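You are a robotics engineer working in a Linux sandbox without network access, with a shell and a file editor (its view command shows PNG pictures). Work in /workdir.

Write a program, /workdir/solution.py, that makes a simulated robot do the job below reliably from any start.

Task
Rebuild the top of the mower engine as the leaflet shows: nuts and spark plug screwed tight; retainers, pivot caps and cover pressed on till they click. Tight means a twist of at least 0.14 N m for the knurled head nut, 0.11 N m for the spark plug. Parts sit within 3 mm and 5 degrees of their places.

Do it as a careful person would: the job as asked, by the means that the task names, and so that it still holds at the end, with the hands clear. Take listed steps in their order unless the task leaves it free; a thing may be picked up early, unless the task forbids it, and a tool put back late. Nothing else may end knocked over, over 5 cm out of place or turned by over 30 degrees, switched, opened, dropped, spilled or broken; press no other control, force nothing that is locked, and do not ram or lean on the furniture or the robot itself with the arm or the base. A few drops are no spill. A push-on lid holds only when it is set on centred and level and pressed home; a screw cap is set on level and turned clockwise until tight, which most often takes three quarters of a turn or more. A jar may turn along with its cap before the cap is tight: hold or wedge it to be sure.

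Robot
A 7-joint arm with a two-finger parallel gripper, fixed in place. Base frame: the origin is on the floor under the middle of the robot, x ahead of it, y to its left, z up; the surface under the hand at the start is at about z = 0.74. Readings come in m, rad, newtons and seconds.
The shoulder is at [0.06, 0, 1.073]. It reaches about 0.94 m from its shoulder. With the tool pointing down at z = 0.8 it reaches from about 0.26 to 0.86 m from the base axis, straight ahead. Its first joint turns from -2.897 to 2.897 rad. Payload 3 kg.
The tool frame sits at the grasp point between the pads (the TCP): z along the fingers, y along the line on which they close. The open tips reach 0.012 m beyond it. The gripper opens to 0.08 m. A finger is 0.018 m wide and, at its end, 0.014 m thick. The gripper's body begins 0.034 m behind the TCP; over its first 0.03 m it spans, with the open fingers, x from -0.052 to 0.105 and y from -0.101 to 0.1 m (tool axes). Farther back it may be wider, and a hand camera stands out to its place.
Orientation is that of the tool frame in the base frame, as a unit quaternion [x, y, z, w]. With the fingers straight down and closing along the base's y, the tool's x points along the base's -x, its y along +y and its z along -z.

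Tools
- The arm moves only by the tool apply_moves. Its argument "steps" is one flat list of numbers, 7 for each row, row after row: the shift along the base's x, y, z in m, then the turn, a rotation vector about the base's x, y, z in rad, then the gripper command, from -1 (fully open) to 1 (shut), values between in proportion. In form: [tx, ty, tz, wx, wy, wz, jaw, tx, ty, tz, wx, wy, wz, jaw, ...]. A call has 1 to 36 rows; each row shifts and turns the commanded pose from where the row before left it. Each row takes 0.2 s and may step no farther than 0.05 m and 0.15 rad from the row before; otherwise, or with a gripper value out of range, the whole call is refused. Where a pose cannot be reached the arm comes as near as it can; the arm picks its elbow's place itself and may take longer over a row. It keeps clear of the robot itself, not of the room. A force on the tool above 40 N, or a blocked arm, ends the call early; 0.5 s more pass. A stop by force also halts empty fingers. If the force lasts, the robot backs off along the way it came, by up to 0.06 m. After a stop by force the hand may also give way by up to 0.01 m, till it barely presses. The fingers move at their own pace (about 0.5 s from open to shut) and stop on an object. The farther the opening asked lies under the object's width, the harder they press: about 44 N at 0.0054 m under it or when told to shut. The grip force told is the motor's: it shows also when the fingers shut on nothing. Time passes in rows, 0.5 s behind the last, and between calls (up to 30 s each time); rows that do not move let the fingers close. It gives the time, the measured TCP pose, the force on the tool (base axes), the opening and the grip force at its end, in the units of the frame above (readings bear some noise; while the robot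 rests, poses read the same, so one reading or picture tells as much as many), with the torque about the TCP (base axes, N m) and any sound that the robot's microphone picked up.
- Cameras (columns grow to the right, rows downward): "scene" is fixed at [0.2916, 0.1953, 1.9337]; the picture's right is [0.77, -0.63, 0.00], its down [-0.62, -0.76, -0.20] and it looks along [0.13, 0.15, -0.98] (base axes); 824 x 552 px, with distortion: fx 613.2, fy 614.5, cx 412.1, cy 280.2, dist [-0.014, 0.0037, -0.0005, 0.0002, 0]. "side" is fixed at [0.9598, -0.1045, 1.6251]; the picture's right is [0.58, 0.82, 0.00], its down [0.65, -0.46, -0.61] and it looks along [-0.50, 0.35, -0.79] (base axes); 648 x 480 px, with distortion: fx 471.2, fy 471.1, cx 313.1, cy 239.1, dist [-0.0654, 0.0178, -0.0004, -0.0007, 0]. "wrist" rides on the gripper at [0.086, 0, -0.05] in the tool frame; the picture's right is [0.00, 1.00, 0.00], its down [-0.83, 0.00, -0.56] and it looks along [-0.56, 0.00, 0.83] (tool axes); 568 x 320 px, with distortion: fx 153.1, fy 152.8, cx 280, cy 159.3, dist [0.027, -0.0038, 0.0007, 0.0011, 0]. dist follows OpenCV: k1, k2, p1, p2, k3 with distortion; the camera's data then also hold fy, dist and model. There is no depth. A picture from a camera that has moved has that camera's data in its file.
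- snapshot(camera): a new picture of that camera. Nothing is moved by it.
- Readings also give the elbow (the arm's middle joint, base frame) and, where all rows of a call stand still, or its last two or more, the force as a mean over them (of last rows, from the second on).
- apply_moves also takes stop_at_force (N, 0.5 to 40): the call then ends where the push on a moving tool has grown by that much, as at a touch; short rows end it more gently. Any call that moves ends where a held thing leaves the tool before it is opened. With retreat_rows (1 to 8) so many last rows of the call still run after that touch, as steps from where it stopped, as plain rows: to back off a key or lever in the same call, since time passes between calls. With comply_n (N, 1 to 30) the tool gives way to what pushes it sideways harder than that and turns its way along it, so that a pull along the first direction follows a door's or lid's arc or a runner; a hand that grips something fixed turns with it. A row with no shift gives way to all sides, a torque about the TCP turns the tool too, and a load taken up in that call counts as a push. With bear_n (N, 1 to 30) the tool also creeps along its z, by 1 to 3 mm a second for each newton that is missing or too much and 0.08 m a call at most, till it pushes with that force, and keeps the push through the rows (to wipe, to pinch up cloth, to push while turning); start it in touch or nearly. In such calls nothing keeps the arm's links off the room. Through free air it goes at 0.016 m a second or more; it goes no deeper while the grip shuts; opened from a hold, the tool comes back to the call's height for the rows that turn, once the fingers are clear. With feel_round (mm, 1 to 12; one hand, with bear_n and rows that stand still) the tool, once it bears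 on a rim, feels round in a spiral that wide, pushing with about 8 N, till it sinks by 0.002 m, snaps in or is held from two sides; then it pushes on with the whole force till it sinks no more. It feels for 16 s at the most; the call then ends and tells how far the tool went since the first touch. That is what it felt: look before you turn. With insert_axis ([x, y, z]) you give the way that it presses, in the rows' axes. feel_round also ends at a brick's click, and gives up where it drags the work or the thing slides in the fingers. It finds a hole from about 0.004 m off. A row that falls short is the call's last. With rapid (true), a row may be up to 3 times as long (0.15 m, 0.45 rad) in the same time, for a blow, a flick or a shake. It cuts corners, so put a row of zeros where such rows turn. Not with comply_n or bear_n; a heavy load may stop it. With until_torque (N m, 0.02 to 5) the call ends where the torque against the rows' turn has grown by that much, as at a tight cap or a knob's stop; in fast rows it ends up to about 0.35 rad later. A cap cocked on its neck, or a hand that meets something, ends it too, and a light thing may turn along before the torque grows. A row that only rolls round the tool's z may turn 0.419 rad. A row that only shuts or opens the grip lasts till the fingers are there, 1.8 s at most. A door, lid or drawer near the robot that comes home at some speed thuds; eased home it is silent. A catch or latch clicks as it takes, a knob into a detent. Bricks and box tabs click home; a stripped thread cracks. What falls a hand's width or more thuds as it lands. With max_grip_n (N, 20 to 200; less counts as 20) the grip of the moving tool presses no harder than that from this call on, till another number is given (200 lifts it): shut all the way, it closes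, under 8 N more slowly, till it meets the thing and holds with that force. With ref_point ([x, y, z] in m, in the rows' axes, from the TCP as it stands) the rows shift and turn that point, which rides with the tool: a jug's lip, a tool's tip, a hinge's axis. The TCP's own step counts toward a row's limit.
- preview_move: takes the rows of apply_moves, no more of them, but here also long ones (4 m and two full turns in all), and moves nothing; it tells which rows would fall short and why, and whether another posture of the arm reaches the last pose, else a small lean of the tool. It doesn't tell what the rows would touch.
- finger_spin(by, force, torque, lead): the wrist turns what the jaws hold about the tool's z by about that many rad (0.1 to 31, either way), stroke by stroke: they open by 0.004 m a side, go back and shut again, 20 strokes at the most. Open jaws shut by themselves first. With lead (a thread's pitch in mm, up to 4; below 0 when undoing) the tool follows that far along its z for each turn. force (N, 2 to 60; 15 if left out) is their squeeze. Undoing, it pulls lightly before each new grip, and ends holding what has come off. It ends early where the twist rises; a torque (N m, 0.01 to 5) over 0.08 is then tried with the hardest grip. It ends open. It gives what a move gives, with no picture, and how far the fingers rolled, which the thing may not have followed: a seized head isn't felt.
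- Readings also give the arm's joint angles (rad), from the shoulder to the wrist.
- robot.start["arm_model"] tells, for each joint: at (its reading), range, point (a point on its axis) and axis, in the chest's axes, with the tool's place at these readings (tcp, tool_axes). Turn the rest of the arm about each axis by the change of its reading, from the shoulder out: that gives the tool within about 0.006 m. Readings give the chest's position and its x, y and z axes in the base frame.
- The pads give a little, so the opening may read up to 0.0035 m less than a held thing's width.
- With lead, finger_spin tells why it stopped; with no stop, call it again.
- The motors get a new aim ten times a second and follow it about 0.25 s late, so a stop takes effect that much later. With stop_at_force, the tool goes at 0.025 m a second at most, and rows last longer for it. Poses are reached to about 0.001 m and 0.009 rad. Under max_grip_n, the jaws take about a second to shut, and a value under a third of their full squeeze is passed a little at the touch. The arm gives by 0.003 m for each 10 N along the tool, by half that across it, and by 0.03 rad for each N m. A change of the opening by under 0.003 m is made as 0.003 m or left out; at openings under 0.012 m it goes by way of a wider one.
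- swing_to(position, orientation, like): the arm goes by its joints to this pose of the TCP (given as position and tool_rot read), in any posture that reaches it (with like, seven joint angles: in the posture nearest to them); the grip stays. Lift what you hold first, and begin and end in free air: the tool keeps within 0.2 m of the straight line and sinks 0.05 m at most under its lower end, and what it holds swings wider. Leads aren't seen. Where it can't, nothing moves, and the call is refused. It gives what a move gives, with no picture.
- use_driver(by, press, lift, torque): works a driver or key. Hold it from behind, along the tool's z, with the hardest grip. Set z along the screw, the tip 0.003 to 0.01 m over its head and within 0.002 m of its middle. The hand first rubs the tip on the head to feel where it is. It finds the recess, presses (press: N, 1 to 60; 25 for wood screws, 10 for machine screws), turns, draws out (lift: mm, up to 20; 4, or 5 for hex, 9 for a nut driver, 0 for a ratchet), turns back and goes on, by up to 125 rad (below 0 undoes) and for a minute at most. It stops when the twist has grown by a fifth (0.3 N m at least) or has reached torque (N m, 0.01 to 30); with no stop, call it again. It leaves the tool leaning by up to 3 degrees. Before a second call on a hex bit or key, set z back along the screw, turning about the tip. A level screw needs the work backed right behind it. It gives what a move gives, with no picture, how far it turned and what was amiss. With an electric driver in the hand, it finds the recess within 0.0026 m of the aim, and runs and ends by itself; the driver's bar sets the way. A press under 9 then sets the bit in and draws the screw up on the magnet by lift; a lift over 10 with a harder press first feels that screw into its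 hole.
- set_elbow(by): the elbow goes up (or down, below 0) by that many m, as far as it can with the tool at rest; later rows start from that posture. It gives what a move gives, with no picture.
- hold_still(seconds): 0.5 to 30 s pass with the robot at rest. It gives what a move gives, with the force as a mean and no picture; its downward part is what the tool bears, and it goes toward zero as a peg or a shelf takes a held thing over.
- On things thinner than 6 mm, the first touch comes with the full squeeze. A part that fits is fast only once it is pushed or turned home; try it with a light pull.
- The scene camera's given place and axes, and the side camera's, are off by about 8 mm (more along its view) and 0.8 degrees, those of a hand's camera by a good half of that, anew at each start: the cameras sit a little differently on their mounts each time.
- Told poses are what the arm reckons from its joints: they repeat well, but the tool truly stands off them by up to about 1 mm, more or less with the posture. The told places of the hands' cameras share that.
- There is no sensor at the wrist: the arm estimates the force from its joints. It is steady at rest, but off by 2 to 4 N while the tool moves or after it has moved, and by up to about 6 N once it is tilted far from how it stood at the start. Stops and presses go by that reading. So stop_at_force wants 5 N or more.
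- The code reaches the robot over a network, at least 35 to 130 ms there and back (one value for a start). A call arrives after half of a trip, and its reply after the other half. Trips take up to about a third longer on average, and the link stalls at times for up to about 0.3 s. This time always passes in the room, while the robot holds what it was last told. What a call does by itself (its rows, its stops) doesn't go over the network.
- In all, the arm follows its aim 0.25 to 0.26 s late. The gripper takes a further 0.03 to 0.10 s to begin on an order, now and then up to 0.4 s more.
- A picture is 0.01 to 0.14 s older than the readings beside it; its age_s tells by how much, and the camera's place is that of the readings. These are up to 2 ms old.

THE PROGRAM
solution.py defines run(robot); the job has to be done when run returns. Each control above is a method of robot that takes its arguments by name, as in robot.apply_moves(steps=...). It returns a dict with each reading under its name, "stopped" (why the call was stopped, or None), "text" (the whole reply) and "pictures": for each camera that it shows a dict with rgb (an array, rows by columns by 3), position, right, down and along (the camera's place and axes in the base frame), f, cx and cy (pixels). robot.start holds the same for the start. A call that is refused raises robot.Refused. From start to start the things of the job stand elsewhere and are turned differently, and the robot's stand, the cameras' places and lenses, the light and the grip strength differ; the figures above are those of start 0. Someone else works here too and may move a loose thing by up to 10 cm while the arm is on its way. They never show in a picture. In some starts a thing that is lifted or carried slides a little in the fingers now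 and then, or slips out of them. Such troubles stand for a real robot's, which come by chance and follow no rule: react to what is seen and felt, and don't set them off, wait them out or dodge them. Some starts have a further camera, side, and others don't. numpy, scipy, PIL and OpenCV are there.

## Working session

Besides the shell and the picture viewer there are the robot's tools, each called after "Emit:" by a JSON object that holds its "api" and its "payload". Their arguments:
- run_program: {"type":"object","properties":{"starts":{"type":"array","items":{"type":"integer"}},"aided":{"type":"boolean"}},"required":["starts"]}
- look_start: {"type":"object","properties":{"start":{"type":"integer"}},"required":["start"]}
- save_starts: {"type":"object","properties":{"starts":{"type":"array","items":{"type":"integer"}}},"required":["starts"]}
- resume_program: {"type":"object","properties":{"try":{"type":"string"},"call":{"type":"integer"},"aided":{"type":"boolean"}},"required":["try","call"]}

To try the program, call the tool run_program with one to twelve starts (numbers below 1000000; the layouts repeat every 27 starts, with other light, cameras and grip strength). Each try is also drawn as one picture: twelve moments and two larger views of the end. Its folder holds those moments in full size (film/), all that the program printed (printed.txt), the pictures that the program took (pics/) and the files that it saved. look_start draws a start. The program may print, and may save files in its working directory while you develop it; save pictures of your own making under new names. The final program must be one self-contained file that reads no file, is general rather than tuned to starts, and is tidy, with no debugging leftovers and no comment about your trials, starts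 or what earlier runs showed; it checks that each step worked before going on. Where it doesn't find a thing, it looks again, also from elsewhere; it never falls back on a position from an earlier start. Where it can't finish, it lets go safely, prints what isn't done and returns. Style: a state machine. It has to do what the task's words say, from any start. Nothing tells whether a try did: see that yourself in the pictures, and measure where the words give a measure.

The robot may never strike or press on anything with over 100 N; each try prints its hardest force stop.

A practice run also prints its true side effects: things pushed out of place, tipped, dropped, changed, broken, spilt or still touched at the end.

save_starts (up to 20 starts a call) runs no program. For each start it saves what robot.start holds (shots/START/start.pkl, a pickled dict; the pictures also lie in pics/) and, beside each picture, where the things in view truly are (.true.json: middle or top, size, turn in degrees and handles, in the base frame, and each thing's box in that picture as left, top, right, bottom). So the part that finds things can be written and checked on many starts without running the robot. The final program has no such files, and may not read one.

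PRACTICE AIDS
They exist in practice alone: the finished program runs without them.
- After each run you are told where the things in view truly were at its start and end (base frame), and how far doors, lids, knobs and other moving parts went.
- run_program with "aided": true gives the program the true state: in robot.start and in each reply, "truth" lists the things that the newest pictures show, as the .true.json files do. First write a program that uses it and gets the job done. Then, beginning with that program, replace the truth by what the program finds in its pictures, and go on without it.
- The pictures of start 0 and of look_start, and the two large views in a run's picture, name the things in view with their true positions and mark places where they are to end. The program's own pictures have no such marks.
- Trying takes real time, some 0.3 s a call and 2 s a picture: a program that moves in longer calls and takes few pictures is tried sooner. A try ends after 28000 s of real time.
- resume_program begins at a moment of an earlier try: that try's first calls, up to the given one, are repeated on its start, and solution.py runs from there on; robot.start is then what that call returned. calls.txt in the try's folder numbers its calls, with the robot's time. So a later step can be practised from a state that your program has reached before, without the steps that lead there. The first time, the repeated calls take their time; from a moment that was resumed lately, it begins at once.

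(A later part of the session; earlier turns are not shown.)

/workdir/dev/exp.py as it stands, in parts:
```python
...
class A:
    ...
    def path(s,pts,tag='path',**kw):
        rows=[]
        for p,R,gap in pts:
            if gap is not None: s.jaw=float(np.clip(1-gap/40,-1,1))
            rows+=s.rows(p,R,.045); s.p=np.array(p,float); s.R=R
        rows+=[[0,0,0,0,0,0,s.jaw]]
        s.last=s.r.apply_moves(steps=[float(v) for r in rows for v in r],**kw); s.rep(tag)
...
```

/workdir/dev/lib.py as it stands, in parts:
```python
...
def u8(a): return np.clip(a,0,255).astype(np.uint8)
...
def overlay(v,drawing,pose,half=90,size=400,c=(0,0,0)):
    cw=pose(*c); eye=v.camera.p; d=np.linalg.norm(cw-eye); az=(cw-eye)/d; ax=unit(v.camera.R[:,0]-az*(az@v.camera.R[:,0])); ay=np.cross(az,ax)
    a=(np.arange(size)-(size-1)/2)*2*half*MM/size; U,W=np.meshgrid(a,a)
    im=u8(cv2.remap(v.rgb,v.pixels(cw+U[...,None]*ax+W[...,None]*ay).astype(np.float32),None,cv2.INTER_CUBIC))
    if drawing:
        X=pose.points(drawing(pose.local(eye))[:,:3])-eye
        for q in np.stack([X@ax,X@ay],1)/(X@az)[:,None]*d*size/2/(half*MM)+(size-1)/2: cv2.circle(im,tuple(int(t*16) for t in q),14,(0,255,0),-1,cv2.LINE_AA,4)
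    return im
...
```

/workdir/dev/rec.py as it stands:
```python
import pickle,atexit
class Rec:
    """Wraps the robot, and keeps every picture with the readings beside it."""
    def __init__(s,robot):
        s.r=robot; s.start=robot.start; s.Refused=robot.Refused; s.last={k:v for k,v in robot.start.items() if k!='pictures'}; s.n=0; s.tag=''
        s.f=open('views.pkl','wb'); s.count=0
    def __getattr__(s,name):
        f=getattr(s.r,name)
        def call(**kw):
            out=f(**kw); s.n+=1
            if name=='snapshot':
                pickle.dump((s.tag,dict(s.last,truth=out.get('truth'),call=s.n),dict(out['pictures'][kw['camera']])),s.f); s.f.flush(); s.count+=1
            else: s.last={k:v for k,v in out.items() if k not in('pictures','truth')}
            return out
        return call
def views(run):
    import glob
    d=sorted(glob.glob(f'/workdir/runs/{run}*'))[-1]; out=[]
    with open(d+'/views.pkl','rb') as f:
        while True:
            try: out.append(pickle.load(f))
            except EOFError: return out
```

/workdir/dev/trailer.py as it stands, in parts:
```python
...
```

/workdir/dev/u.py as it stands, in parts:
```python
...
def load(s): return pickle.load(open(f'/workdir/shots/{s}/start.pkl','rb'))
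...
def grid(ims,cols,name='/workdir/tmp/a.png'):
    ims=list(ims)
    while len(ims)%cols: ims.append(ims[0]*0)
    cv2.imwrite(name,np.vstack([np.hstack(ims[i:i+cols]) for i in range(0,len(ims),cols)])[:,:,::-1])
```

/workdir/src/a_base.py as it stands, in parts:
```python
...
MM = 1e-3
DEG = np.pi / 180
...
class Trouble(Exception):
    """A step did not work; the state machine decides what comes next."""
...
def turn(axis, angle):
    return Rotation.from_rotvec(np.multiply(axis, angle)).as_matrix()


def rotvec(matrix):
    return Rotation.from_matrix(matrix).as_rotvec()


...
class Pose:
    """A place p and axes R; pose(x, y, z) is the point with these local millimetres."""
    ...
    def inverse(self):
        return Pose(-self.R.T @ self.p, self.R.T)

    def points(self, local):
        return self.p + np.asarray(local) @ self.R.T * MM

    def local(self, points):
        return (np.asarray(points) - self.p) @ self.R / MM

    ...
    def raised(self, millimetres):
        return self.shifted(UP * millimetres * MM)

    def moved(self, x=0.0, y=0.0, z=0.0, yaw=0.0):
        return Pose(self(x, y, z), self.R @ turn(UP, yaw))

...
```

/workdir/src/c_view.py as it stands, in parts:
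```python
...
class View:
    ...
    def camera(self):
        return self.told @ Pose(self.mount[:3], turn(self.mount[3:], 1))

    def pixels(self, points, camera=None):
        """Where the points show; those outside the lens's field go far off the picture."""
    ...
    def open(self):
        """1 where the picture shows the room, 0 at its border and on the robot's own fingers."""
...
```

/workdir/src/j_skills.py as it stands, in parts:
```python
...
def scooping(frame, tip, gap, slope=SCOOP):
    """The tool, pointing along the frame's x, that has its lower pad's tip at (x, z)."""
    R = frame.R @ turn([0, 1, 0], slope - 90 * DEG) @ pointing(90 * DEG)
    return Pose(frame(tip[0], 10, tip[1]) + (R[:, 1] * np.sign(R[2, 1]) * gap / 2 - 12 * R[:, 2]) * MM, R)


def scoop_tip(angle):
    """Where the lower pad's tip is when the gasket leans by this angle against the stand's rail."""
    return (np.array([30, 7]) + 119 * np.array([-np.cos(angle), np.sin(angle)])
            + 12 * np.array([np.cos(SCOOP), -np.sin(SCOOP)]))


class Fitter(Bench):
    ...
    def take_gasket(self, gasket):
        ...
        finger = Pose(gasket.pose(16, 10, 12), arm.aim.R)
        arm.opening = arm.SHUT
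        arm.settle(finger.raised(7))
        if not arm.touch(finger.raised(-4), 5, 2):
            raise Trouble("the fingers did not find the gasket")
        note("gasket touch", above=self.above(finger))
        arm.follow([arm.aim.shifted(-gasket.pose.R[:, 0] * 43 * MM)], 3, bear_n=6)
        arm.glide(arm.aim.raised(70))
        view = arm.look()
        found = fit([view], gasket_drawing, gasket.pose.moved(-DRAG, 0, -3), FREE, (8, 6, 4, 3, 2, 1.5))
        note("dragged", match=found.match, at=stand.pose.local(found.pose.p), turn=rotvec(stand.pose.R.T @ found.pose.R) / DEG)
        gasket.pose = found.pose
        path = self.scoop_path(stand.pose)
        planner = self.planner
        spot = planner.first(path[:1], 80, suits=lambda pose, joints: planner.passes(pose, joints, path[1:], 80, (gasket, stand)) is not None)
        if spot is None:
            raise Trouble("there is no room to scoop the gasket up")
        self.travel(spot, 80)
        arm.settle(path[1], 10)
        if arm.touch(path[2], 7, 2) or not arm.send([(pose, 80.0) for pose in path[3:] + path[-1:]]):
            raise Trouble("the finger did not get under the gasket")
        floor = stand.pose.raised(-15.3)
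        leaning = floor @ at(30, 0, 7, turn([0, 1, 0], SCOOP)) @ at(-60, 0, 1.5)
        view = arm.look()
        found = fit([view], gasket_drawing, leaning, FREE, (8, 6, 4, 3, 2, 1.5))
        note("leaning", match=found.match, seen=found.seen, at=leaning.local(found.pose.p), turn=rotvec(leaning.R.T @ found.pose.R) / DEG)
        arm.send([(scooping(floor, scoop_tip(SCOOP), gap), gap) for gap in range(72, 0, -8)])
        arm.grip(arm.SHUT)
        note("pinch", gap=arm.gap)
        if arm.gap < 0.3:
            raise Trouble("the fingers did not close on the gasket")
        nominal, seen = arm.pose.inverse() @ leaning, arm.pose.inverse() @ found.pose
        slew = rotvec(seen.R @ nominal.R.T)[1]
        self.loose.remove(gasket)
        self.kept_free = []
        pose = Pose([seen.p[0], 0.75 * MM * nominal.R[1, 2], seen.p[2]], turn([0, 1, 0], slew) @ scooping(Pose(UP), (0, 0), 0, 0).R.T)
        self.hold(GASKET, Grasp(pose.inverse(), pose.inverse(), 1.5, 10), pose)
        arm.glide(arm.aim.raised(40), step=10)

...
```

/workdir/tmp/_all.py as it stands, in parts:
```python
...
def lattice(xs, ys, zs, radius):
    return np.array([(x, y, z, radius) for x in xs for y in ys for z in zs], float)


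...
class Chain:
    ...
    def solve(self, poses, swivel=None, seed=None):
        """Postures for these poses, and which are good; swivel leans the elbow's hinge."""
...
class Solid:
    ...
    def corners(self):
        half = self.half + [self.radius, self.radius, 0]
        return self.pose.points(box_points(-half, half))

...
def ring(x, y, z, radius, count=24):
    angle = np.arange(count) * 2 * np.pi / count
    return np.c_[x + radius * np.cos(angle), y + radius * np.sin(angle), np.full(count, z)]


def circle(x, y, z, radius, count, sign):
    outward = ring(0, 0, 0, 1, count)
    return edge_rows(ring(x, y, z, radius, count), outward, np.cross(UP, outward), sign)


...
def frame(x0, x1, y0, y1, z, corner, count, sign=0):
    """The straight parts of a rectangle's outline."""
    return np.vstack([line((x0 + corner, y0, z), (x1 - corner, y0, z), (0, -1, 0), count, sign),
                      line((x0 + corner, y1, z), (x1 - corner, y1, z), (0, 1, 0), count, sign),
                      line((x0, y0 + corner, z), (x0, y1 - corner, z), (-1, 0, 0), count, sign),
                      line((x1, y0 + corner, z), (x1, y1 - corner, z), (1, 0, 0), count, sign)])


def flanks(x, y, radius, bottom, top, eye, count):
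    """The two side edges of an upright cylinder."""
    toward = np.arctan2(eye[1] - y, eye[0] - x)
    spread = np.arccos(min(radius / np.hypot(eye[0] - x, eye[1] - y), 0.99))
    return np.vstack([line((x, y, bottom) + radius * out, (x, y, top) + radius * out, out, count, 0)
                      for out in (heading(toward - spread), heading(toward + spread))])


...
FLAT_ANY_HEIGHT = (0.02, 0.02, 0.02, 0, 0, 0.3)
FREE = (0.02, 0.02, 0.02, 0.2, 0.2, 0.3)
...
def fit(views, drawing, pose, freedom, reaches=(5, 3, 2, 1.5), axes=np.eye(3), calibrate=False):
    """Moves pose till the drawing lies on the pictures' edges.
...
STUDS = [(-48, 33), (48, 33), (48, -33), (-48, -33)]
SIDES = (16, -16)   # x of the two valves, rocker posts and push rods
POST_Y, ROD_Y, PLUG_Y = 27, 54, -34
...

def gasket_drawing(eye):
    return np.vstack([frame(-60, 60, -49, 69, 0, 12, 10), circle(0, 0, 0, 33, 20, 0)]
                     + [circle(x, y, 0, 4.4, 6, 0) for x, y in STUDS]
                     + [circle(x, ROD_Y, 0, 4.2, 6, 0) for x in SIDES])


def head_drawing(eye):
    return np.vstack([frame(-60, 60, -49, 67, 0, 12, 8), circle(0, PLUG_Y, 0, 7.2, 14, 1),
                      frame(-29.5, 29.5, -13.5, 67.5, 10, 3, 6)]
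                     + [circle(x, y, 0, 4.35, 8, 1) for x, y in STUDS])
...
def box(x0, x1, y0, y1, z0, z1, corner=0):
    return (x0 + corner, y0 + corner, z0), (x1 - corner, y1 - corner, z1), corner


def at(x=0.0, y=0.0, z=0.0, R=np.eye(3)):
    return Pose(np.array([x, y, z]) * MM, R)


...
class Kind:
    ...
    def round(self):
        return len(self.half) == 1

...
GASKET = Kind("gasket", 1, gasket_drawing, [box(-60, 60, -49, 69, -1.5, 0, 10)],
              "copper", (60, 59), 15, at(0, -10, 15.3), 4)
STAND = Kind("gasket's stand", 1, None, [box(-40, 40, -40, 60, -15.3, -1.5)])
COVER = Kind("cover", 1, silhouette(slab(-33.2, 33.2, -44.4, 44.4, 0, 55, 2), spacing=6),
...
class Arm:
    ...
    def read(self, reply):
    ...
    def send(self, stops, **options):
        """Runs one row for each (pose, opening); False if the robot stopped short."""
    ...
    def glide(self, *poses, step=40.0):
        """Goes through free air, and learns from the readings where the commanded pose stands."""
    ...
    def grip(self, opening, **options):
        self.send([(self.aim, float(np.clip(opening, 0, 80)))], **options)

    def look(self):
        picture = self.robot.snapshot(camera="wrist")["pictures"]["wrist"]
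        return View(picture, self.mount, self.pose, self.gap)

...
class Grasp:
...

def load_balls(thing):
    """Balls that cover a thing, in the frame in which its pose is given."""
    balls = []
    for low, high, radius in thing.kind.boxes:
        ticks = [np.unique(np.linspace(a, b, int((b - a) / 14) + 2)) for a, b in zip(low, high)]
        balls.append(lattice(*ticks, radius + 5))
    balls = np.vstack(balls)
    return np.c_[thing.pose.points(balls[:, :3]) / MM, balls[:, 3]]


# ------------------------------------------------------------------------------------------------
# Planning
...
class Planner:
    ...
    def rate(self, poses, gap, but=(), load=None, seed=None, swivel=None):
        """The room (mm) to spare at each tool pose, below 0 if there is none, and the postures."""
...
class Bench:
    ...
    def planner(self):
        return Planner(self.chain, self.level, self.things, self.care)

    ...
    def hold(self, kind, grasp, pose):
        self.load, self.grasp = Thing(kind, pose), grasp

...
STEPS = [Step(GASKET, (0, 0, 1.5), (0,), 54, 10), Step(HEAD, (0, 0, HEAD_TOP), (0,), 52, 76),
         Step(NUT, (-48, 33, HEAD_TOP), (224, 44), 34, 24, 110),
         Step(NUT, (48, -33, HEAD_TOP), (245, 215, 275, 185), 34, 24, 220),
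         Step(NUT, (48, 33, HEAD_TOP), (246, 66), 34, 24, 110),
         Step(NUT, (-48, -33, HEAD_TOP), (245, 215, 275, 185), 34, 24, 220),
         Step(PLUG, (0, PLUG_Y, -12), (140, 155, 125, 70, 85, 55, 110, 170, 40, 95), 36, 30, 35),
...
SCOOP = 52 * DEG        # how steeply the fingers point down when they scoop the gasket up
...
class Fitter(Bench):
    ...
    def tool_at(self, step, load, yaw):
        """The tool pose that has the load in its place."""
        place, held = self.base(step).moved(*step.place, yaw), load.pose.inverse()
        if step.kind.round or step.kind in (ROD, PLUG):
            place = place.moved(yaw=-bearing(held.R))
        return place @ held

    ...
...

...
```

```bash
        twists = [self.stroke(start, sweep, 20) for _ in range(7)]
        note("plug", twists=np.array(twists))
        arm.grip(29)
        start = start.raised(-13).spun(-sweep / 4)
        arm.settle(start.raised(13))
        if arm.touch(start, 8):
            raise Trouble("the fingers met something on their way to the spark plug's hexagon")
        for _ in range(6):
            free = arm.twist
            arm.grip(arm.SHUT)
            for k in range(1, 27):
                arm.follow([start.spun(-0.08 * k)])
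                note("hex", k=k, twist=arm.twist - free, gap=arm.gap)
                if arm.twist - free > 0.3:
                    gripping = arm.twist
                    arm.grip(29)
                    if gripping - arm.twist > 0.22:
                        arm.glide(arm.aim.raised(55), step=12)
                        return
                    free = arm.twist
                    arm.grip(arm.SHUT)
            arm.grip(29)
            arm.glide(start)
        raise Trouble("the spark plug does not come tight")

    def mount(self, step):
        skills = {GASKET: self.mount_gasket, HEAD: self.mount_head, NUT: self.mount_nut, PLUG: self.mount_plug,
                  SPRING: self.mount_spring, ROD: self.mount_rod, ROCKER: self.mount_rocker}
        skills.get(step.kind, self.mount_push_fit)(step)

    def inspect(self, step):
        """Looks whether the part that was mounted last sits in its place."""
        thing = self.mounted[-1]
        if step.kind in (GASKET, HEAD):
            view = self.view_from([self.arm.viewpoint(thing.pose(0, 10), self.deck.yaw + yaw * DEG, 0, 175) for yaw in (90, 60, 120)])
        else:
            view = self.arm.look()
        found = fit([view], step.kind.drawing, thing.pose, FLAT, (4, 3, 2, 1.5))
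        note("inspect", step.kind.name, match=found.match, seen=found.seen, at=thing.pose.local(found.pose.p), yaw=wrap(found.pose.yaw - thing.pose.yaw) / DEG, share=colour_share(view, thing))
        if step.kind is HEAD:
            self.measure_head(view)


E
cat > src/k_job.py <<'E'
# ------------------------------------------------------------------------------------------------
# The job
# ------------------------------------------------------------------------------------------------

class State(Enum):
    LOCATE = auto()     # find the block and calibrate the camera
    SURVEY = auto()     # find the loose parts
    PREPARE = auto()    # move parts that are in the way now or would be out of reach later
    FETCH = auto()      # take the part for the next step
    MOUNT = auto()      # put it in its place and make it fast
    CHECK = auto()      # look whether it sits as it should
    RECOVER = auto()    # get clear after a step that did not work
    FINISH = auto()     # let go, get clear and tell what is not done
    DONE = auto()


class Job(Fitter):
    PATIENCE = 5        # troubles that are borne within one step

    def __init__(self, robot):
        super().__init__(robot)
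        self.steps = list(STEPS)
        self.troubles = 0
        self.state = State.LOCATE

    def run(self):
        while self.state is not State.DONE:
            checkpoint(self)
            try:
                self.state = getattr(self, "on_" + self.state.name.lower())()
            except Trouble as trouble:
                print(f"Trouble: {trouble}.")
                self.troubles += 1
                self.state = State.RECOVER if self.troubles <= self.PATIENCE else State.FINISH

    def on_locate(self):
        self.locate_block()
        return State.SURVEY

    def on_survey(self):
        self.survey()
        return State.FETCH if self.mounted else State.PREPARE

    def on_prepare(self):
        for stand in self.all_of(STAND):
            self.kept_free = [Solid(stand.pose, (-250, -110, -15), (70, 80, 0))]
            for thing in self.in_the_scoops_way(stand):
                self.relocate(thing)
        ahead = [Thing(HEAD, self.deck.raised(HEAD_TOP)), Thing(PLUG, self.deck.moved(0, PLUG_Y, HEAD_TOP - 12))]
        for thing in [thing for thing in self.loose if thing.kind not in (GASKET, HEAD, ROD)]:
            planner = Planner(self.chain, self.level, self.fixed + ahead)
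            if not self.plan_pick(thing, plain_grasps(thing.kind), planner=planner):
                self.relocate(thing)
        return State.FETCH

    def on_fetch(self):
        step = self.steps[0]
        parts = [thing for thing in self.loose if thing.kind is step.kind]
        if not parts:
            raise Trouble(f"no {step.kind.name} is in sight")
        if step.kind is GASKET:
            self.take_gasket(parts[0])
            return State.MOUNT
        for part in parts:
            if self.pick(part, mounting_grasps(step.kind), self.usable(step)):
                return State.MOUNT
        self.relocate(parts[0])
        return State.FETCH

    def on_mount(self):
        self.mount(self.steps[0])
        return State.CHECK

    def on_check(self):
        self.inspect(self.steps[0])
        self.steps.pop(0)
        self.troubles = 0
        return State.FETCH if self.steps else State.FINISH

    def on_recover(self):
        return State.FINISH

    def on_finish(self):
        if self.steps:
            print("Not done: " + ", ".join(step.kind.name for step in self.steps) + ".")
        else:
            self.rise()
            print("The engine's top is rebuilt.")
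        return State.DONE

    def in_the_scoops_way(self, stand):
        path = self.scoop_path(stand.pose)
        return [thing for thing in self.loose if thing.kind not in (GASKET, ROD)
                and Planner(self.chain, self.level, [thing], 10).rate(path, 80, swivel=0.0)[0].min() < 4]

    def relocate(self, thing):
        """Moves a thing to a place from which it can be mounted."""
        kind = thing.kind
        step = next(step for step in self.steps if step.kind is kind)
        note("relocate", kind.name, at=self.deck.local(thing.pose.p))
        for choice in (plain_grasps, makeshift_grasps):
            if self.pick(thing, choice(kind)):
                self.put_down(lambda there: self.plan_pick(there, mounting_grasps(kind), self.usable(step)))
                return
        raise Trouble(f"the {kind.name} cannot be reached")


def run(robot):
    Job(robot).run()
E
cat > dev/trailer.py <<'E'


# ---- development only
import sys as _sys
_sys.path.insert(0, '/workdir/dev')
import devkit as _dk
_dk.G = globals()
note, checkpoint, run = _dk.note, _dk.checkpoint, _dk.run
E
cat > dev/devkit.py <<'E'
import pickle,os,glob,io,time,traceback,numpy as np,enum,sys
G=None; R=None; LOG=None
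def fmt(v):
    if isinstance(v,(bool,np.bool_)): return str(int(v))
    if isinstance(v,np.ndarray): return '('+','.join(fmt(x) for x in v.ravel())+')'
    if isinstance(v,(float,np.floating)): return ('%.2f'%v if abs(v)<2 else '%.1f'%v)
    return str(v)
def note(*a,**k):
    line=' '.join([str(x) for x in a]+[f'{n}={fmt(v)}' for n,v in k.items()])
    if LOG: LOG.write(f'[{R.n} v{R.count-1} t{R.last["time"]:.0f}] '+line+'\n'); LOG.flush()
    else: print(line)
def lookup(name): return G[name]
def member(cls,name): return G[cls][name]
def stepn(k): return G['STEPS'][k]
def robot(): return R
def kindn(name): return next(v for v in G.values() if isinstance(v,G['Kind']) and v.name==name)
def none(): return None
class P(pickle.Pickler):
    def reducer_override(s,o):
        if isinstance(o,type) and G.get(o.__name__) is o: return lookup,(o.__name__,)
        if isinstance(o,enum.Enum): return member,(type(o).__name__,o.name)
        if isinstance(o,G['Kind']): return kindn,(o.name,)
        if isinstance(o,G['Step']): return stepn,(G['STEPS'].index(o),)
        if isinstance(o,Rec): return robot,()
        if isinstance(o,G['View']): return none,()
        if isinstance(o,G['Sheet']):
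            import copy; d={k:v for k,v in o.__dict__.items() if k in('middle','step','size')}
            return sheet,(d,)
        if isinstance(o,G['Table']): return table,({k:(np.float16(v) if k=='inland' else v) for k,v in o.__dict__.items()},)
        return NotImplemented
def sheet(d):
    s=object.__new__(G['Sheet']); s.__dict__.update(d); s.points=s.point(*np.indices((s.size,s.size))); return s
def table(d):
    s=object.__new__(G['Table']); s.__dict__.update(d); s.inland=np.float64(s.inland); return s
def key(r): return '%.1f_%.4f_%.4f'%(r['time'],r['position'][0],r['position'][2])
def checkpoint(job):
    if R is None: return
    os.makedirs('ck',exist_ok=True)
    with open('ck/%04d_%s.pkl'%(R.n,job.state.name),'wb') as f: P(f).dump(job)
    note('==',job.state.name,job.steps[0].kind.name if job.steps else '',cpu=time.process_time()-R.cpu0,wall=time.time()-R.t0)
class Rec:
    def __init__(s,robot):
        s.r=robot; s.start=robot.start; s.Refused=robot.Refused; s.last={k:v for k,v in robot.start.items() if k!='pictures'}; s.n=0
        s.f=open('views.pkl','wb'); s.count=0; s.c=open('trace.txt','w'); s.t0=time.time(); s.cpu0=time.process_time(); s.job=None
    def __getattr__(s,name):
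        f=getattr(s.r,name)
        def call(**kw):
            out=f(**kw); s.n+=1
            if name=='snapshot':
                j=s.job; fr=sys._getframe(); tag=[]
                while fr: tag.append(fr.f_code.co_name); fr=fr.f_back
                ctx=j and dict(mount=j.arm.mount,deck=j.deck and (j.deck.p,j.deck.R),load=j.load and (j.load.kind.name,j.load.pose.p,j.load.pose.R),step=len(j.steps),
                    things=[(t.kind.name,t.pose.p,t.pose.R,t in j.mounted) for t in j.things])
                pickle.dump((' '.join(tag[2:6]),dict(s.last,truth=out.get('truth'),call=s.n,ctx=ctx),dict(out['pictures'][kw['camera']])),s.f); s.f.flush(); s.count+=1
            else:
                s.last={k:v for k,v in out.items() if k not in('pictures','truth')}
                x={k:v for k,v in s.last.items() if k not in KNOWN and v is not None}
                s.c.write(f"{s.n} {name} n{len(kw.get('steps',[]))//7} {({k:v for k,v in kw.items() if k not in('steps','position','orientation','like')}) or ''} t{out['time']} p{out['position']} F{out['ft_force']} T{out['wrist_torque']} g{out['finger_gap']} {out['grip_force']} q{out['joint angles']} {x or ''}\n"); s.c.flush()
                odd={k:v for k,v in x.items() if not(k.startswith('stopped') and ('as much as' in str(v) or 'as much as' in k))}
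                odd.pop('the tool went since the first touch',None)
                if odd: note('!!',str(odd)[:260])
            return out
        return call
KNOWN=('text','time','position','tool_rot','ft_force','wrist_torque','finger_gap','grip_force','joint angles','elbow','chest position','chest axes','mean force','stops so far',"joints allow a turn about the tool's z of")
def run(robot):
    global R,LOG
    R=Rec(robot); LOG=open('notes.txt','w')
    if robot.start['time']>0:
        path=open('/workdir/tmp/resume.txt').read().strip()
        job=pickle.load(open(path,'rb')); R.n=int(os.path.basename(path)[:4]); job.arm.robot=R
        if abs(np.array(robot.start['position'])-job.arm.pose.p).max()>.002: print('RESUME MISMATCH',robot.start['position'],job.arm.pose.p); return
    else: job=G['Job'](R)
    R.job=job
    if os.path.exists('/workdir/tmp/hook.py'): exec(open('/workdir/tmp/hook.py').read(),G,dict(job=job))
    job.run()
E
cat > dev/build.py <<'E'
import glob,sys,re
src=''.join(open(f).read() for f in sorted(glob.glob('/workdir/src/*.py')))
if 'final' in sys.argv:
    src=re.sub(r'^ *(note|checkpoint)\(.*\n','',src,flags=re.M)
else: src+=open('/workdir/dev/trailer.py').read()
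compile(src,'solution.py','exec')
open('/workdir/solution.py','w').write(src); print(len(src.split('\n')),'lines')
E
cat >> dev/lib.py <<'E'
import devkit
devkit.G=globals(); note=devkit.note; checkpoint=lambda job:None
KINDS={k.name:k for k in list(globals().values()) if isinstance(k,Kind)}
def rundir(run): return sorted(glob.glob(f'/workdir/runs/{run}*'))[-1]
def loadjob(run,call):
    f=sorted(glob.glob(rundir(run)+'/ck/%04d_*'%call))[0]; return pickle.load(open(f,'rb'))
def shots(run):
    out=[]
    for t,r,p in rawviews(run):
        c=r['ctx']; v=View(p,c and c['mount'],handof(r),r['finger_gap']*1000); v.tag=t; v.call=r['call']; v.truth=r['truth']
        if c:
            v.deck=c['deck'] and Pose(*c['deck']); v.load=c['load'] and Thing(KINDS[c['load'][0]],Pose(*c['load'][1:])); v.step=STEPS[-c['step']] if c['step'] else None
            v.things=[Thing(KINDS[n],Pose(a,b)) for n,a,b,m in c['things']]; v.mounted=[t for t,e in zip(v.things,c['things']) if e[3]]
        out.append(v)
    return out
E
python dev/build.py; python -c "
import sys;sys.path.insert(0,'dev')
from lib import *
print(KINDS.keys(), [k.core.shape for k in KINDS.values()])"
```

```text
1968 lines
dict_keys(['block', 'leaflet', 'head', 'gasket', "gasket's stand", 'cover', 'rod holder', 'push rod', 'rocker', 'spark plug', 'nut', 'spring', 'retainer', 'pivot cap']) [(64, 3), (64, 3), (64, 3), (64, 3), (64, 3), (64, 3), (64, 3), (64, 3), (64, 3), (64, 3), (64, 3), (64, 3), (64, 3), (64, 3)]
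```

Emit:
{"api": "run_program", "payload": {"starts": [3], "aided": true}}

```text
start 3: the program ran to its end; ended at 146 s after 78 calls; force stops 0; side effects: eng gasket is still touched; picture: runs/041_start3/film.png
truly, at the start (base frame, m): copper head gasket middle [0.325, 0.631, 0.755], turned -38.0 degrees; cylinder head middle [0.169, 0.53, 0.78], turned 110.0 degrees; push rod middle [0.677, 0.316, 0.808], turned -46.0 degrees; valve spring middle [0.6, 0.103, 0.75], turned 57.0 degrees; rocker arm middle [0.244, 0.834, 0.745], turned 172.0 degrees; push rod middle [0.712, 0.277, 0.808], turned -46.0 degrees; valve spring middle [0.673, 0.481, 0.75], turned -108.0 degrees; rocker arm middle [0.407, 0.706, 0.745], turned 1.0 degrees; knurled head nut middle [0.539, 0.266, 0.749], turned -26.0 degrees; knurled head nut middle [0.514, 0.223, 0.749], turned 132.0 degrees; knurled head nut middle [0.703, -0.018, 0.749], turned 86.0 degrees; knurled head nut middle [0.553, 0.21, 0.749], turned 41.0 degrees; spark plug middle [0.45, 0.205, 0.75], turned -124.0 degrees; spring retainer middle [0.557, 0.576, 0.744], turned 118.0 degrees; spring retainer middle [0.755, 0.442, 0.744], turned 97.0 degrees; red pivot cap middle [0.589, 0.148, 0.748], turned 51.0 degrees
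truly, at the end (base frame, m): copper head gasket middle [0.324, 0.632, 0.832], turned -37.0 degrees; cylinder head middle [0.169, 0.53, 0.78], turned 110.0 degrees; push rod middle [0.677, 0.316, 0.808], turned -46.0 degrees; valve spring middle [0.6, 0.103, 0.75], turned 57.0 degrees; rocker arm middle [0.244, 0.834, 0.745], turned 172.0 degrees; push rod middle [0.712, 0.277, 0.808], turned -46.0 degrees; valve spring middle [0.673, 0.481, 0.75], turned -108.0 degrees; rocker arm middle [0.407, 0.706, 0.745], turned 1.0 degrees; knurled head nut middle [0.539, 0.266, 0.749], turned -26.0 degrees; knurled head nut middle [0.514, 0.223, 0.749], turned 132.0 degrees; knurled head nut middle [0.703, -0.018, 0.749], turned 86.0 degrees; knurled head nut middle [0.553, 0.21, 0.749], turned 41.0 degrees; spark plug middle [0.45, 0.205, 0.75], turned -124.0 degrees; spring retainer middle [0.689, 0.134, 0.744], turned -79.0 degrees; spring retainer middle [0.755, 0.442, 0.744], turned 97.0 degrees; red pivot cap middle [0.589, 0.148, 0.748], turned 51.0 degrees
Trouble: the gasket cannot be brought to its place.
Not done: gasket, head, nut, nut, nut, nut, spark plug, spring, spring, retainer, retainer, push rod, push rod, rocker, rocker, pivot cap, pivot cap, cover.
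```

```bash
cd /workdir; cat runs/041_start3/notes.txt; cat > dev/t1.py <<'E'
import sys;sys.path.insert(0,'/workdir/dev')
from lib import *
import glob
f=sorted(glob.glob(rundir('041')+'/ck/*MOUNT*'))[0]; j=pickle.load(open(f,'rb'))
step=STEPS[0]; print(j.load.pose.p*1000,j.load.pose.R.round(2))
top=j.tool_at(step,j.load,0).raised(54); print(j.deck.local(top.p),(j.deck.R.T@top.R).round(2))
for sw in j.planner.SWIVELS:
    s,q=j.planner.rate([top,top.raised(-54)],1,(),j.load,swivel=sw); print(sw,s,q[0].round(2), j.chain.solve([top],sw))
E
python dev/t1.py
```

```text
[1 v0 t0] == LOCATE gasket cpu=0.01 wall=0.47
[17 v6 t25] == SURVEY gasket cpu=0.58 wall=11.0
[41 v13 t61] == PREPARE gasket cpu=13.4 wall=37.3
[41 v13 t61] relocate retainer at=(-11.1,164.5,-160.0)
[45 v14 t82] sight retainer match=0.59 seen=1.00 share=0.65 moved=2.2
[50 v14 t89] grip retainer gap=18.6 force=43.3 miss=(0.17,0.00,0.10) cost=5.0
[58 v14 t107] == FETCH gasket cpu=15.9 wall=61.8
[63 v16 t116] sight gasket match=0.97 seen=0.99 share=0.74 moved=0.92
[65 v16 t120] gasket touch above=1.16
[68 v17 t125] dragged match=0.94 at=(-33.7,0.10,1.12) turn=(-0.27,0.08,-0.08)
[75 v18 t141] leaning match=0.57 seen=0.95 at=(3.6,-2.2,3.9) turn=(-1.12,-4.2,-0.80)
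[77 v18 t144] pinch gap=0.80
[78 v18 t146] == MOUNT gasket cpu=16.2 wall=85.8
[78 v18 t146] == RECOVER gasket cpu=16.2 wall=85.9
[78 v18 t146] == FINISH gasket cpu=16.2 wall=85.9
[11.32929937 -0.74998863 61.82478183] [[ 0.01 -1.   -0.  ]
 [-0.    0.   -1.  ]
 [ 1.    0.01 -0.  ]]
[-61.97612991  10.46976571  54.75001137] [[ 0.01 -0.    1.  ]
 [-1.    0.    0.01]
 [-0.   -1.   -0.  ]]
0.0 [ -5.         -22.24998863] [ 1.31  0.83 -0.    1.51 -1.21  1.92  0.83] (array([[ 1.30790069e+00,  8.30714323e-01, -2.35127663e-04,
         1.50503880e+00, -1.20844636e+00,  1.92440157e+00,
         8.30408067e-01]]), array([ True]))
0.45 [ -5.         -22.24998863] [ 0.88  0.94  0.59  1.49 -1.55  2.21  0.88] (array([[ 0.88351126,  0.93557996,  0.59299921,  1.49003228, -1.55420746,
         2.21170268,  0.87931438]]), array([ True]))
-0.45 [ -5.         -22.24998863] [ 1.75  0.93 -0.6   1.54 -0.86  1.66  0.7 ] (array([[ 1.74964017,  0.93042432, -0.59596079,  1.53857116, -0.86466404,
         1.66207222,  0.70338177]]), array([ True]))
0.8 [ -5.         -22.24998863] [ 0.62  1.18  1.04  1.51 -1.96  2.5   0.82] (array([[ 0.61523442,  1.18306782,  1.04323727,  1.50688491, -1.95970021,
         2.49651452,  0.82308464]]), array([ True]))
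-0.8 [ -5.         -22.24998863] [ 2.04  1.2  -1.03  1.58 -0.49  1.46  0.5 ] (array([[ 2.04370778,  1.19578136, -1.03479983,  1.57687027, -0.48685216,
         1.46002858,  0.50116937]]), array([ True]))
```

```bash
cd /workdir; cat > dev/t1.py <<'E'
import sys;sys.path.insert(0,'/workdir/dev')
from lib import *
V=shots('041'); v=V[18]; print(v.deck.p, v.mount.round(4))
stand=[t for t in v.things if t.kind is STAND][0]
floor=stand.pose.raised(-15.3); leaning=floor @ at(30, 0, 7, turn([0, 1, 0], SCOOP)) @ at(-60, 0, 1.5)
f=fit([v], gasket_drawing, leaning, FREE, (8, 6, 4, 3, 2, 1.5))
def full(v,drawing,pose,k=2.5):
    im=cv2.resize(u8(v.rgb),None,fx=k,fy=k,interpolation=cv2.INTER_CUBIC)
    for q in v.pixels(pose.points(drawing(pose.local(v.camera.p))[:,:3])): cv2.circle(im,tuple(int(t*16) for t in (q+.5)*k-.5),20,(0,255,0),-1,cv2.LINE_AA,4)
    return im
grid([full(v,gasket_drawing,f.pose)],1)
E
python dev/t1.py && cat >> dev/lib.py <<'E'
def full(v,drawing=None,pose=None,k=2.5):
    im=cv2.resize(u8(v.rgb),None,fx=k,fy=k,interpolation=cv2.INTER_CUBIC)
    if drawing:
        for q in v.pixels(pose.points(drawing(pose.local(v.camera.p))[:,:3])): cv2.circle(im,tuple(int(t*16) for t in (q+.5)*k-.5),20,(0,255,0),-1,cv2.LINE_AA,4)
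    return im
E
```

```text
[0.44913975 0.45064085 0.89904455] [-0.0002 -0.0034  0.0017  0.0025 -0.0039 -0.0004]
```

View /workdir/tmp/a.png

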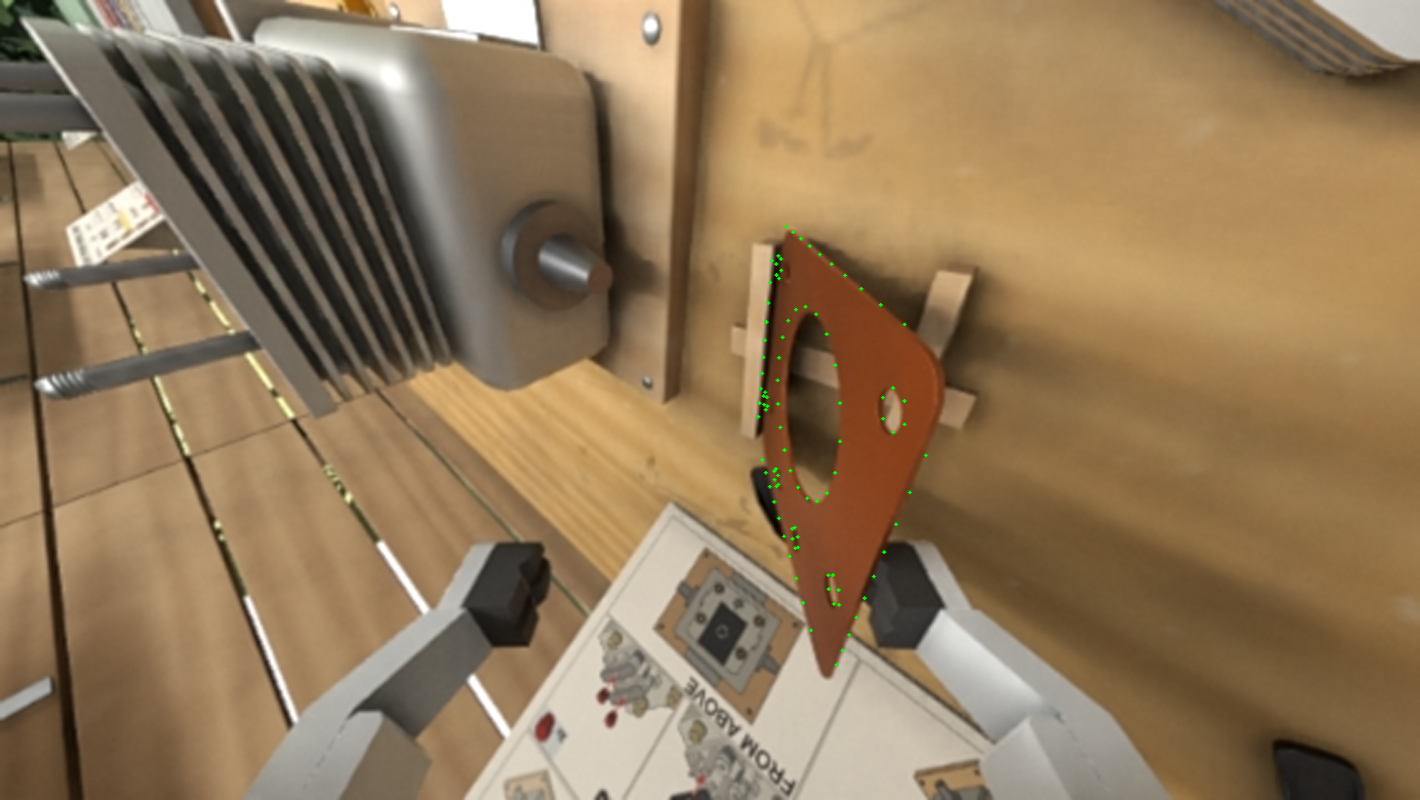

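```bash
cd /workdir; cat > dev/ed.py <<'E'
def sub(f,a,b,n=1):
    import glob
    f=glob.glob(f'/workdir/src/{f}_*.py')[0] if len(f)==1 else f
    s=open(f).read(); assert a in s,(f,a); assert n==0 or s.count(a)==1,(f,a,s.count(a)); open(f,'w').write(s.replace(a,b))
def redef(f,name,new):
    """replace a def (function or method) by new text"""
    import glob,re
    f=glob.glob(f'/workdir/src/{f}_*.py')[0]
    L=open(f).read().split('\n'); k=[i for i,l in enumerate(L) if re.match(r' *def %s\('%name,l)]; assert len(k)==1,(name,k); k=k[0]
    ind=len(L[k])-len(L[k].lstrip()); e=k+1
    while e<len(L) and (not L[e].strip() or len(L[e])-len(L[e].lstrip())>ind): e+=1
    while not L[e-1].strip(): e-=1
    L[k:e]=new.strip('\n').split('\n') if new.strip() else []
    open(f,'w').write('\n'.join(L))
E
python - <<'E'
import sys;sys.path.insert(0,'/workdir/dev')
from ed import *
redef('h','load_balls','''
def load_balls(thing):
    """Balls that cover a thing, in the frame in which its pose is given."""
    points = []
    for low, high, radius in thing.kind.boxes:
        ticks = [np.unique(np.linspace(a, b, int((b - a) / 16) + 2)) for a, b in zip(low, high)]
        points.append(lattice(*ticks, 0)[:, :3])
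        points += [ring(*corner, radius, 6) for corner in lattice(*[t[[0, -1]] for t in ticks[:2]], ticks[2], 0)[:, :3]]
    points = np.unique(np.vstack(points), axis=0)
    return np.c_[thing.pose.points(points) / MM, np.full(len(points), 4.0)]
''')
redef('e','gasket_drawing','''
def gasket_drawing(eye):
    holes = np.vstack([circle(0, 0, 0, 33, 24, 0)] + [circle(x, y, 0, 4.4, 8, 0) for x, y in STUDS]
                      + [circle(x, ROD_Y, 0, 4.2, 6, 0) for x in SIDES])
    holes[:, 3:6] *= -1
    rows = np.vstack([rounded(-60, 60, -49, 69, 0, 12, 10), holes])
    rows[np.sum(rows[:, 3:6] * (eye - rows[:, :3]), 1) > 0, 2] = -1.5
    return rows
''')
sub('d','''def flanks(''','''def rounded(x0, x1, y0, y1, z, corner, count):
    """A rectangle's whole outline with its round corners."""
    arcs = circle(0, 0, z, corner, 16, 0)[np.arange(16) % 4 > 0]
    arcs[:, :2] += np.where(arcs[:, :2] > 0, [x1 - corner, y1 - corner], [x0 + corner, y0 + corner])
    return np.vstack([frame(x0, x1, y0, y1, z, corner, count), arcs])


def flanks(''')
E
cat > dev/t1.py <<'E'
import sys;sys.path.insert(0,'/workdir/dev')
from lib import *
V=shots('041'); v=V[18]
stand=[t for t in v.things if t.kind is STAND][0]
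floor=stand.pose.raised(-15.3); leaning=floor @ at(30, 0, 7, turn([0, 1, 0], SCOOP)) @ at(-60, 0, 1.5)
for a in (52,48,46):
  l=floor @ at(30, 0, 7, turn([0, 1, 0], a*DEG)) @ at(-60, 0, 1.5)
  f=fit([v], gasket_drawing, l, FREE, (8, 6, 4, 3, 2, 1.5,1.5)); print(f.match,leaning.local(f.pose.p).round(2),(rotvec(leaning.R.T@f.pose.R)/DEG).round(2),v.hand.local(f.pose(-60,10)).round(2),floor.local(f.pose(60,10,-1.5)).round(1))
g=fit([V[16]],gasket_drawing,stand.pose,FLAT_ANY_HEIGHT); print(g.match,stand.pose.local(g.pose.p))
grid([full(v,gasket_drawing,f.pose,4)[300:1100,1100:1600],overlay(V[16],gasket_drawing,g.pose,75,800,(0,10,0))[:,:]],1) if 0 else None
cv2.imwrite('tmp/a.png',np.hstack([full(v,gasket_drawing,f.pose,4)[320:1120,1100:1600],overlay(V[16],gasket_drawing,g.pose,75,800,(0,10,0))])[:,:,::-1])
E
python dev/t1.py
```

```text
0.7758620689655172 [5.06 0.25 2.11] [-0.45 -2.13  0.19] [-0.53 38.65  4.12] [36.5 10.4  5.6]
0.3925233644859813 [ 1.9  -1.26  0.29] [ 5.37 -9.35  0.64] [ 0.99 47.01  1.53] [39.4  9.  12.9]
0.27102803738317754 [-1.15 -3.33 -1.99] [ -3.89 -12.09  -1.09] [ 2.1  53.69 -0.54] [36.7  5.8 14.7]
0.95 [-0.08270078  0.12194205  0.62956877]
```

```bash
cd /workdir; cat > dev/t1.py <<'E'
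import sys;sys.path.insert(0,'/workdir/dev')
from lib import *
V=shots('041'); v=V[18]
stand=[t for t in v.things if t.kind is STAND][0]
floor=stand.pose.raised(-15.3); leaning=floor @ at(30, 0, 7, turn([0, 1, 0], SCOOP)) @ at(-60, 0, 1.5)
F=[]
for a in (53,52,51,50,49):
 for x in (30,33,36):
  l=floor @ at(x, 0, 7, turn([0, 1, 0], a*DEG)) @ at(-60, 0, 1.5)
  f=fit([v], gasket_drawing, l, FREE, (5, 4, 3, 2, 1.5,1.5)); F.append(f); print(a,x,round(f.match,2),(rotvec(leaning.R.T@f.pose.R)/DEG).round(2),v.hand.local(f.pose(-60,10)).round(2),floor.local(f.pose(60,10,-1.5)).round(1))
f=max(F,key=lambda f:f.match)
rails=lambda eye: np.vstack([frame(30,40,-40,60,14,0,6),frame(-40,-30,-40,60,14,0,6)])
cv2.imwrite('tmp/a.png',np.hstack([full(v,gasket_drawing,f.pose,4)[320:1120,1100:1600],full(v,rails,floor,4)[320:1120,1100:1600]])[:,:,::-1])
E
python dev/t1.py
```

```text
53 30 0.78 [-0.47 -2.12  0.18] [-0.53 38.63  4.1 ] [36.5 10.4  5.7]
53 33 0.78 [-0.48 -2.12  0.16] [-0.52 38.61  4.09] [36.5 10.4  5.7]
53 36 0.34 [ 2.11 -2.34  0.07] [ 0.42 34.59  9.78] [43.5  9.2  4. ]
52 30 0.41 [-1.63 -4.79 -2.62] [-0.47 39.33 -2.21] [36.2  4.6 14. ]
52 33 0.78 [-0.48 -2.13  0.16] [-0.51 38.61  4.08] [36.5 10.4  5.7]
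52 36 0.56 [-1.19 -4.06 -1.23] [-0.23 39.02  4.27] [39.4  7.2  8. ]
51 30 0.42 [-0.37 -3.86 -2.21] [-2.57 40.26 -1.64] [34.4  7.4 11.6]
51 33 0.78 [-0.48 -2.12  0.15] [-0.52 38.6   4.06] [36.5 10.4  5.7]
51 36 0.54 [-1.17 -4.09 -1.22] [-0.29 39.12  4.41] [39.4  7.3  7.8]
50 30 0.29 [ 3.13 -2.4   3.81] [ 3.8  42.71  0.82] [31.7 13.6  6.4]
50 33 0.54 [-1.18 -4.19 -1.26] [-0.43 39.35  4.61] [39.5  7.4  7.7]
50 36 0.78 [-0.45 -2.15  0.15] [-0.58 38.68  4.17] [36.5 10.4  5.6]
49 30 0.25 [ 5.23 -1.15  1.95] [-0.92 44.57 -0.27] [27.6 14.5  4.3]
49 33 0.41 [-2.11 -4.38 -3.69] [-0.74 38.34 -3.51] [35.5  2.6 15.2]
49 36 0.78 [-0.45 -2.15  0.14] [-0.61 38.69  4.2 ] [36.5 10.4  5.6]
```

View /workdir/tmp/a.png

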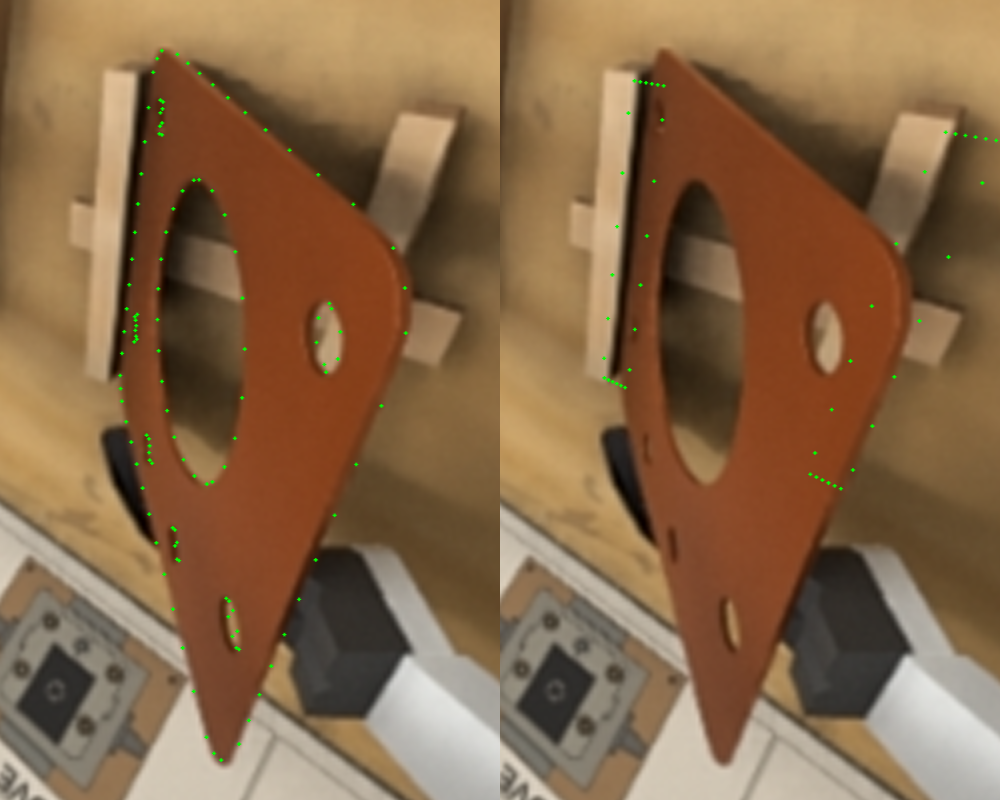

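```bash
cd /workdir; cat > dev/t1.py <<'E'
import sys;sys.path.insert(0,'/workdir/dev')
from lib import *
V=shots('041'); v=V[18]
stand=[t for t in v.things if t.kind is STAND][0]
floor=stand.pose.raised(-15.3)
rails=lambda eye: np.vstack([frame(30,40,-40,60,14,0,6),frame(-40,-30,-40,60,14,0,6)])
cv2.imwrite('tmp/a.png',np.hstack([overlay(V[k],rails,floor,100,600,(-10,10,14)) for k in (16,17)])[:,:,::-1])
E
python dev/t1.py; sed -n 58,75p runs/041_start3/trace.txt | cut -c1-200
```

```text
77 apply_moves n1  t143.8 p[0.2912, 0.6543, 0.8417] F[1.7, 0.0, 1.8] T[-0.05, 0.26, 0.1] g0.0008 42.8 q[1.527, 0.941, -0.218, 1.271, -0.436, 1.285, 0.649] 
78 apply_moves n7  t145.7 p[0.2911, 0.6543, 0.8818] F[1.3, 0.6, -0.7] T[-0.24, 0.27, -0.18] g0.0008 43.2 q[1.531, 0.876, -0.218, 1.281, -0.44, 1.332, 0.623] 
```

View /workdir/tmp/a.png

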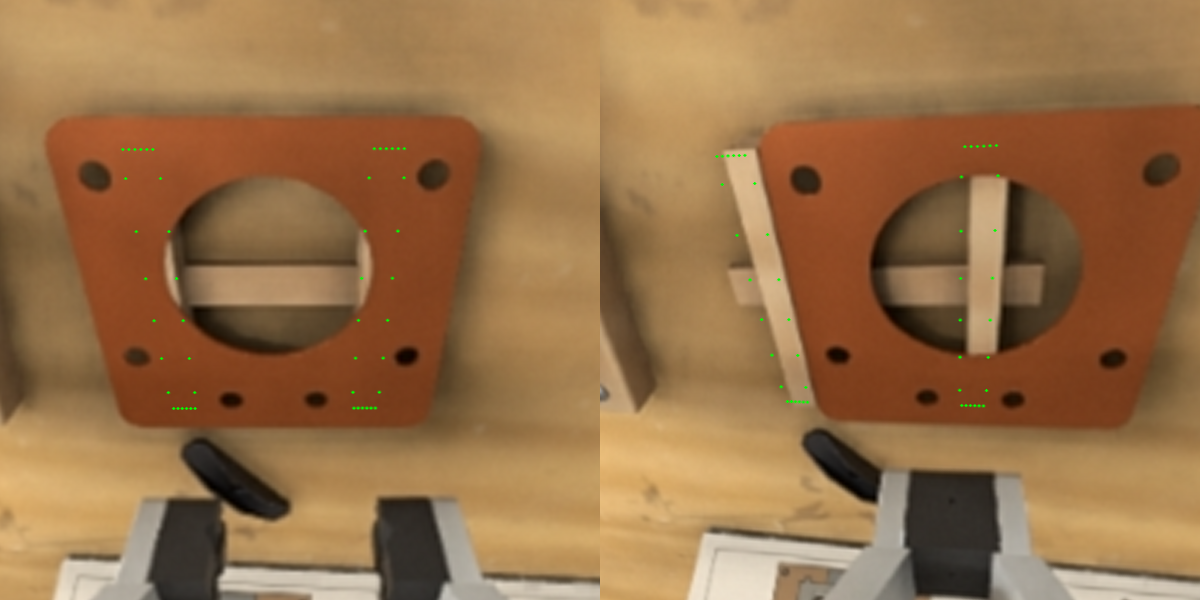

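```bash
cd /workdir; python - <<'E'
import sys;sys.path.insert(0,'/workdir/dev')
from ed import *
s=open('src/j_skills.py').read()
a=s.index('        leaning = floor @ at(30'); b=s.index('        arm.glide(arm.aim.raised(40), step=10)')
s=s[:a]+'''        view = arm.look()
        found = max((fit([view], gasket_drawing, floor @ at(x, 0, 7, turn([0, 1, 0], lean * DEG)) @ at(-60, 0, 1.5),
                         FREE, (5, 4, 3, 2, 1.5, 1.5)) for x in (30, 33, 36, 39) for lean in (53, 51, 49)),
                    key=lambda found: found.match)
        seen = arm.pose.inverse() @ found.pose
        note("leaning", match=found.match, seen=found.seen, edge=seen(-60, 10) / MM, turn=rotvec(floor.R.T @ found.pose.R) / DEG, foot=floor.local(found.pose(60, 10)))
        arm.send([(scooping(floor, scoop_tip(SCOOP), gap), gap) for gap in range(72, 0, -8)])
        arm.grip(arm.SHUT)
        note("pinch", gap=arm.gap)
        if arm.gap < 0.3:
            raise Trouble("the fingers did not close on the gasket")
        flat = scooping(at(), (0, 0), 0, 0).R.T
        slew = turn([0, 1, 0], rotvec(seen.R @ flat.T)[1])
        pose = Pose(seen(-60, 10) * [1, 0, 1], slew @ flat).moved(60, -10, 0.75)
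        self.loose.remove(gasket)
        self.kept_free = []
        self.hold(GASKET, Grasp(pose.inverse(), pose.inverse(), 1.5, 10), pose)
'''+s[b:]
open('src/j_skills.py','w').write(s)
sub('e','[box(-40, 40, -40, 60, -15.3, -1.5)]','[box(-50, 60, -42, 62, -15.3, -1.5)]')
E
python dev/build.py; ls runs/041_start3/ck; echo /workdir/runs/041_start3/ck/0058_FETCH.pkl > tmp/resume.txt; sed -n 56,60p runs/041_start3/calls.txt
```

```text
1981 lines
0001_LOCATE.pkl
0017_SURVEY.pkl
0041_PREPARE.pkl
0058_FETCH.pkl
0078_FINISH.pkl
0078_MOUNT.pkl
0078_RECOVER.pkl
56 104.4 s apply_moves
57 105.2 s apply_moves
58 106.9 s apply_moves
59 110.0 s apply_moves
60 113.1 s swing_to
```

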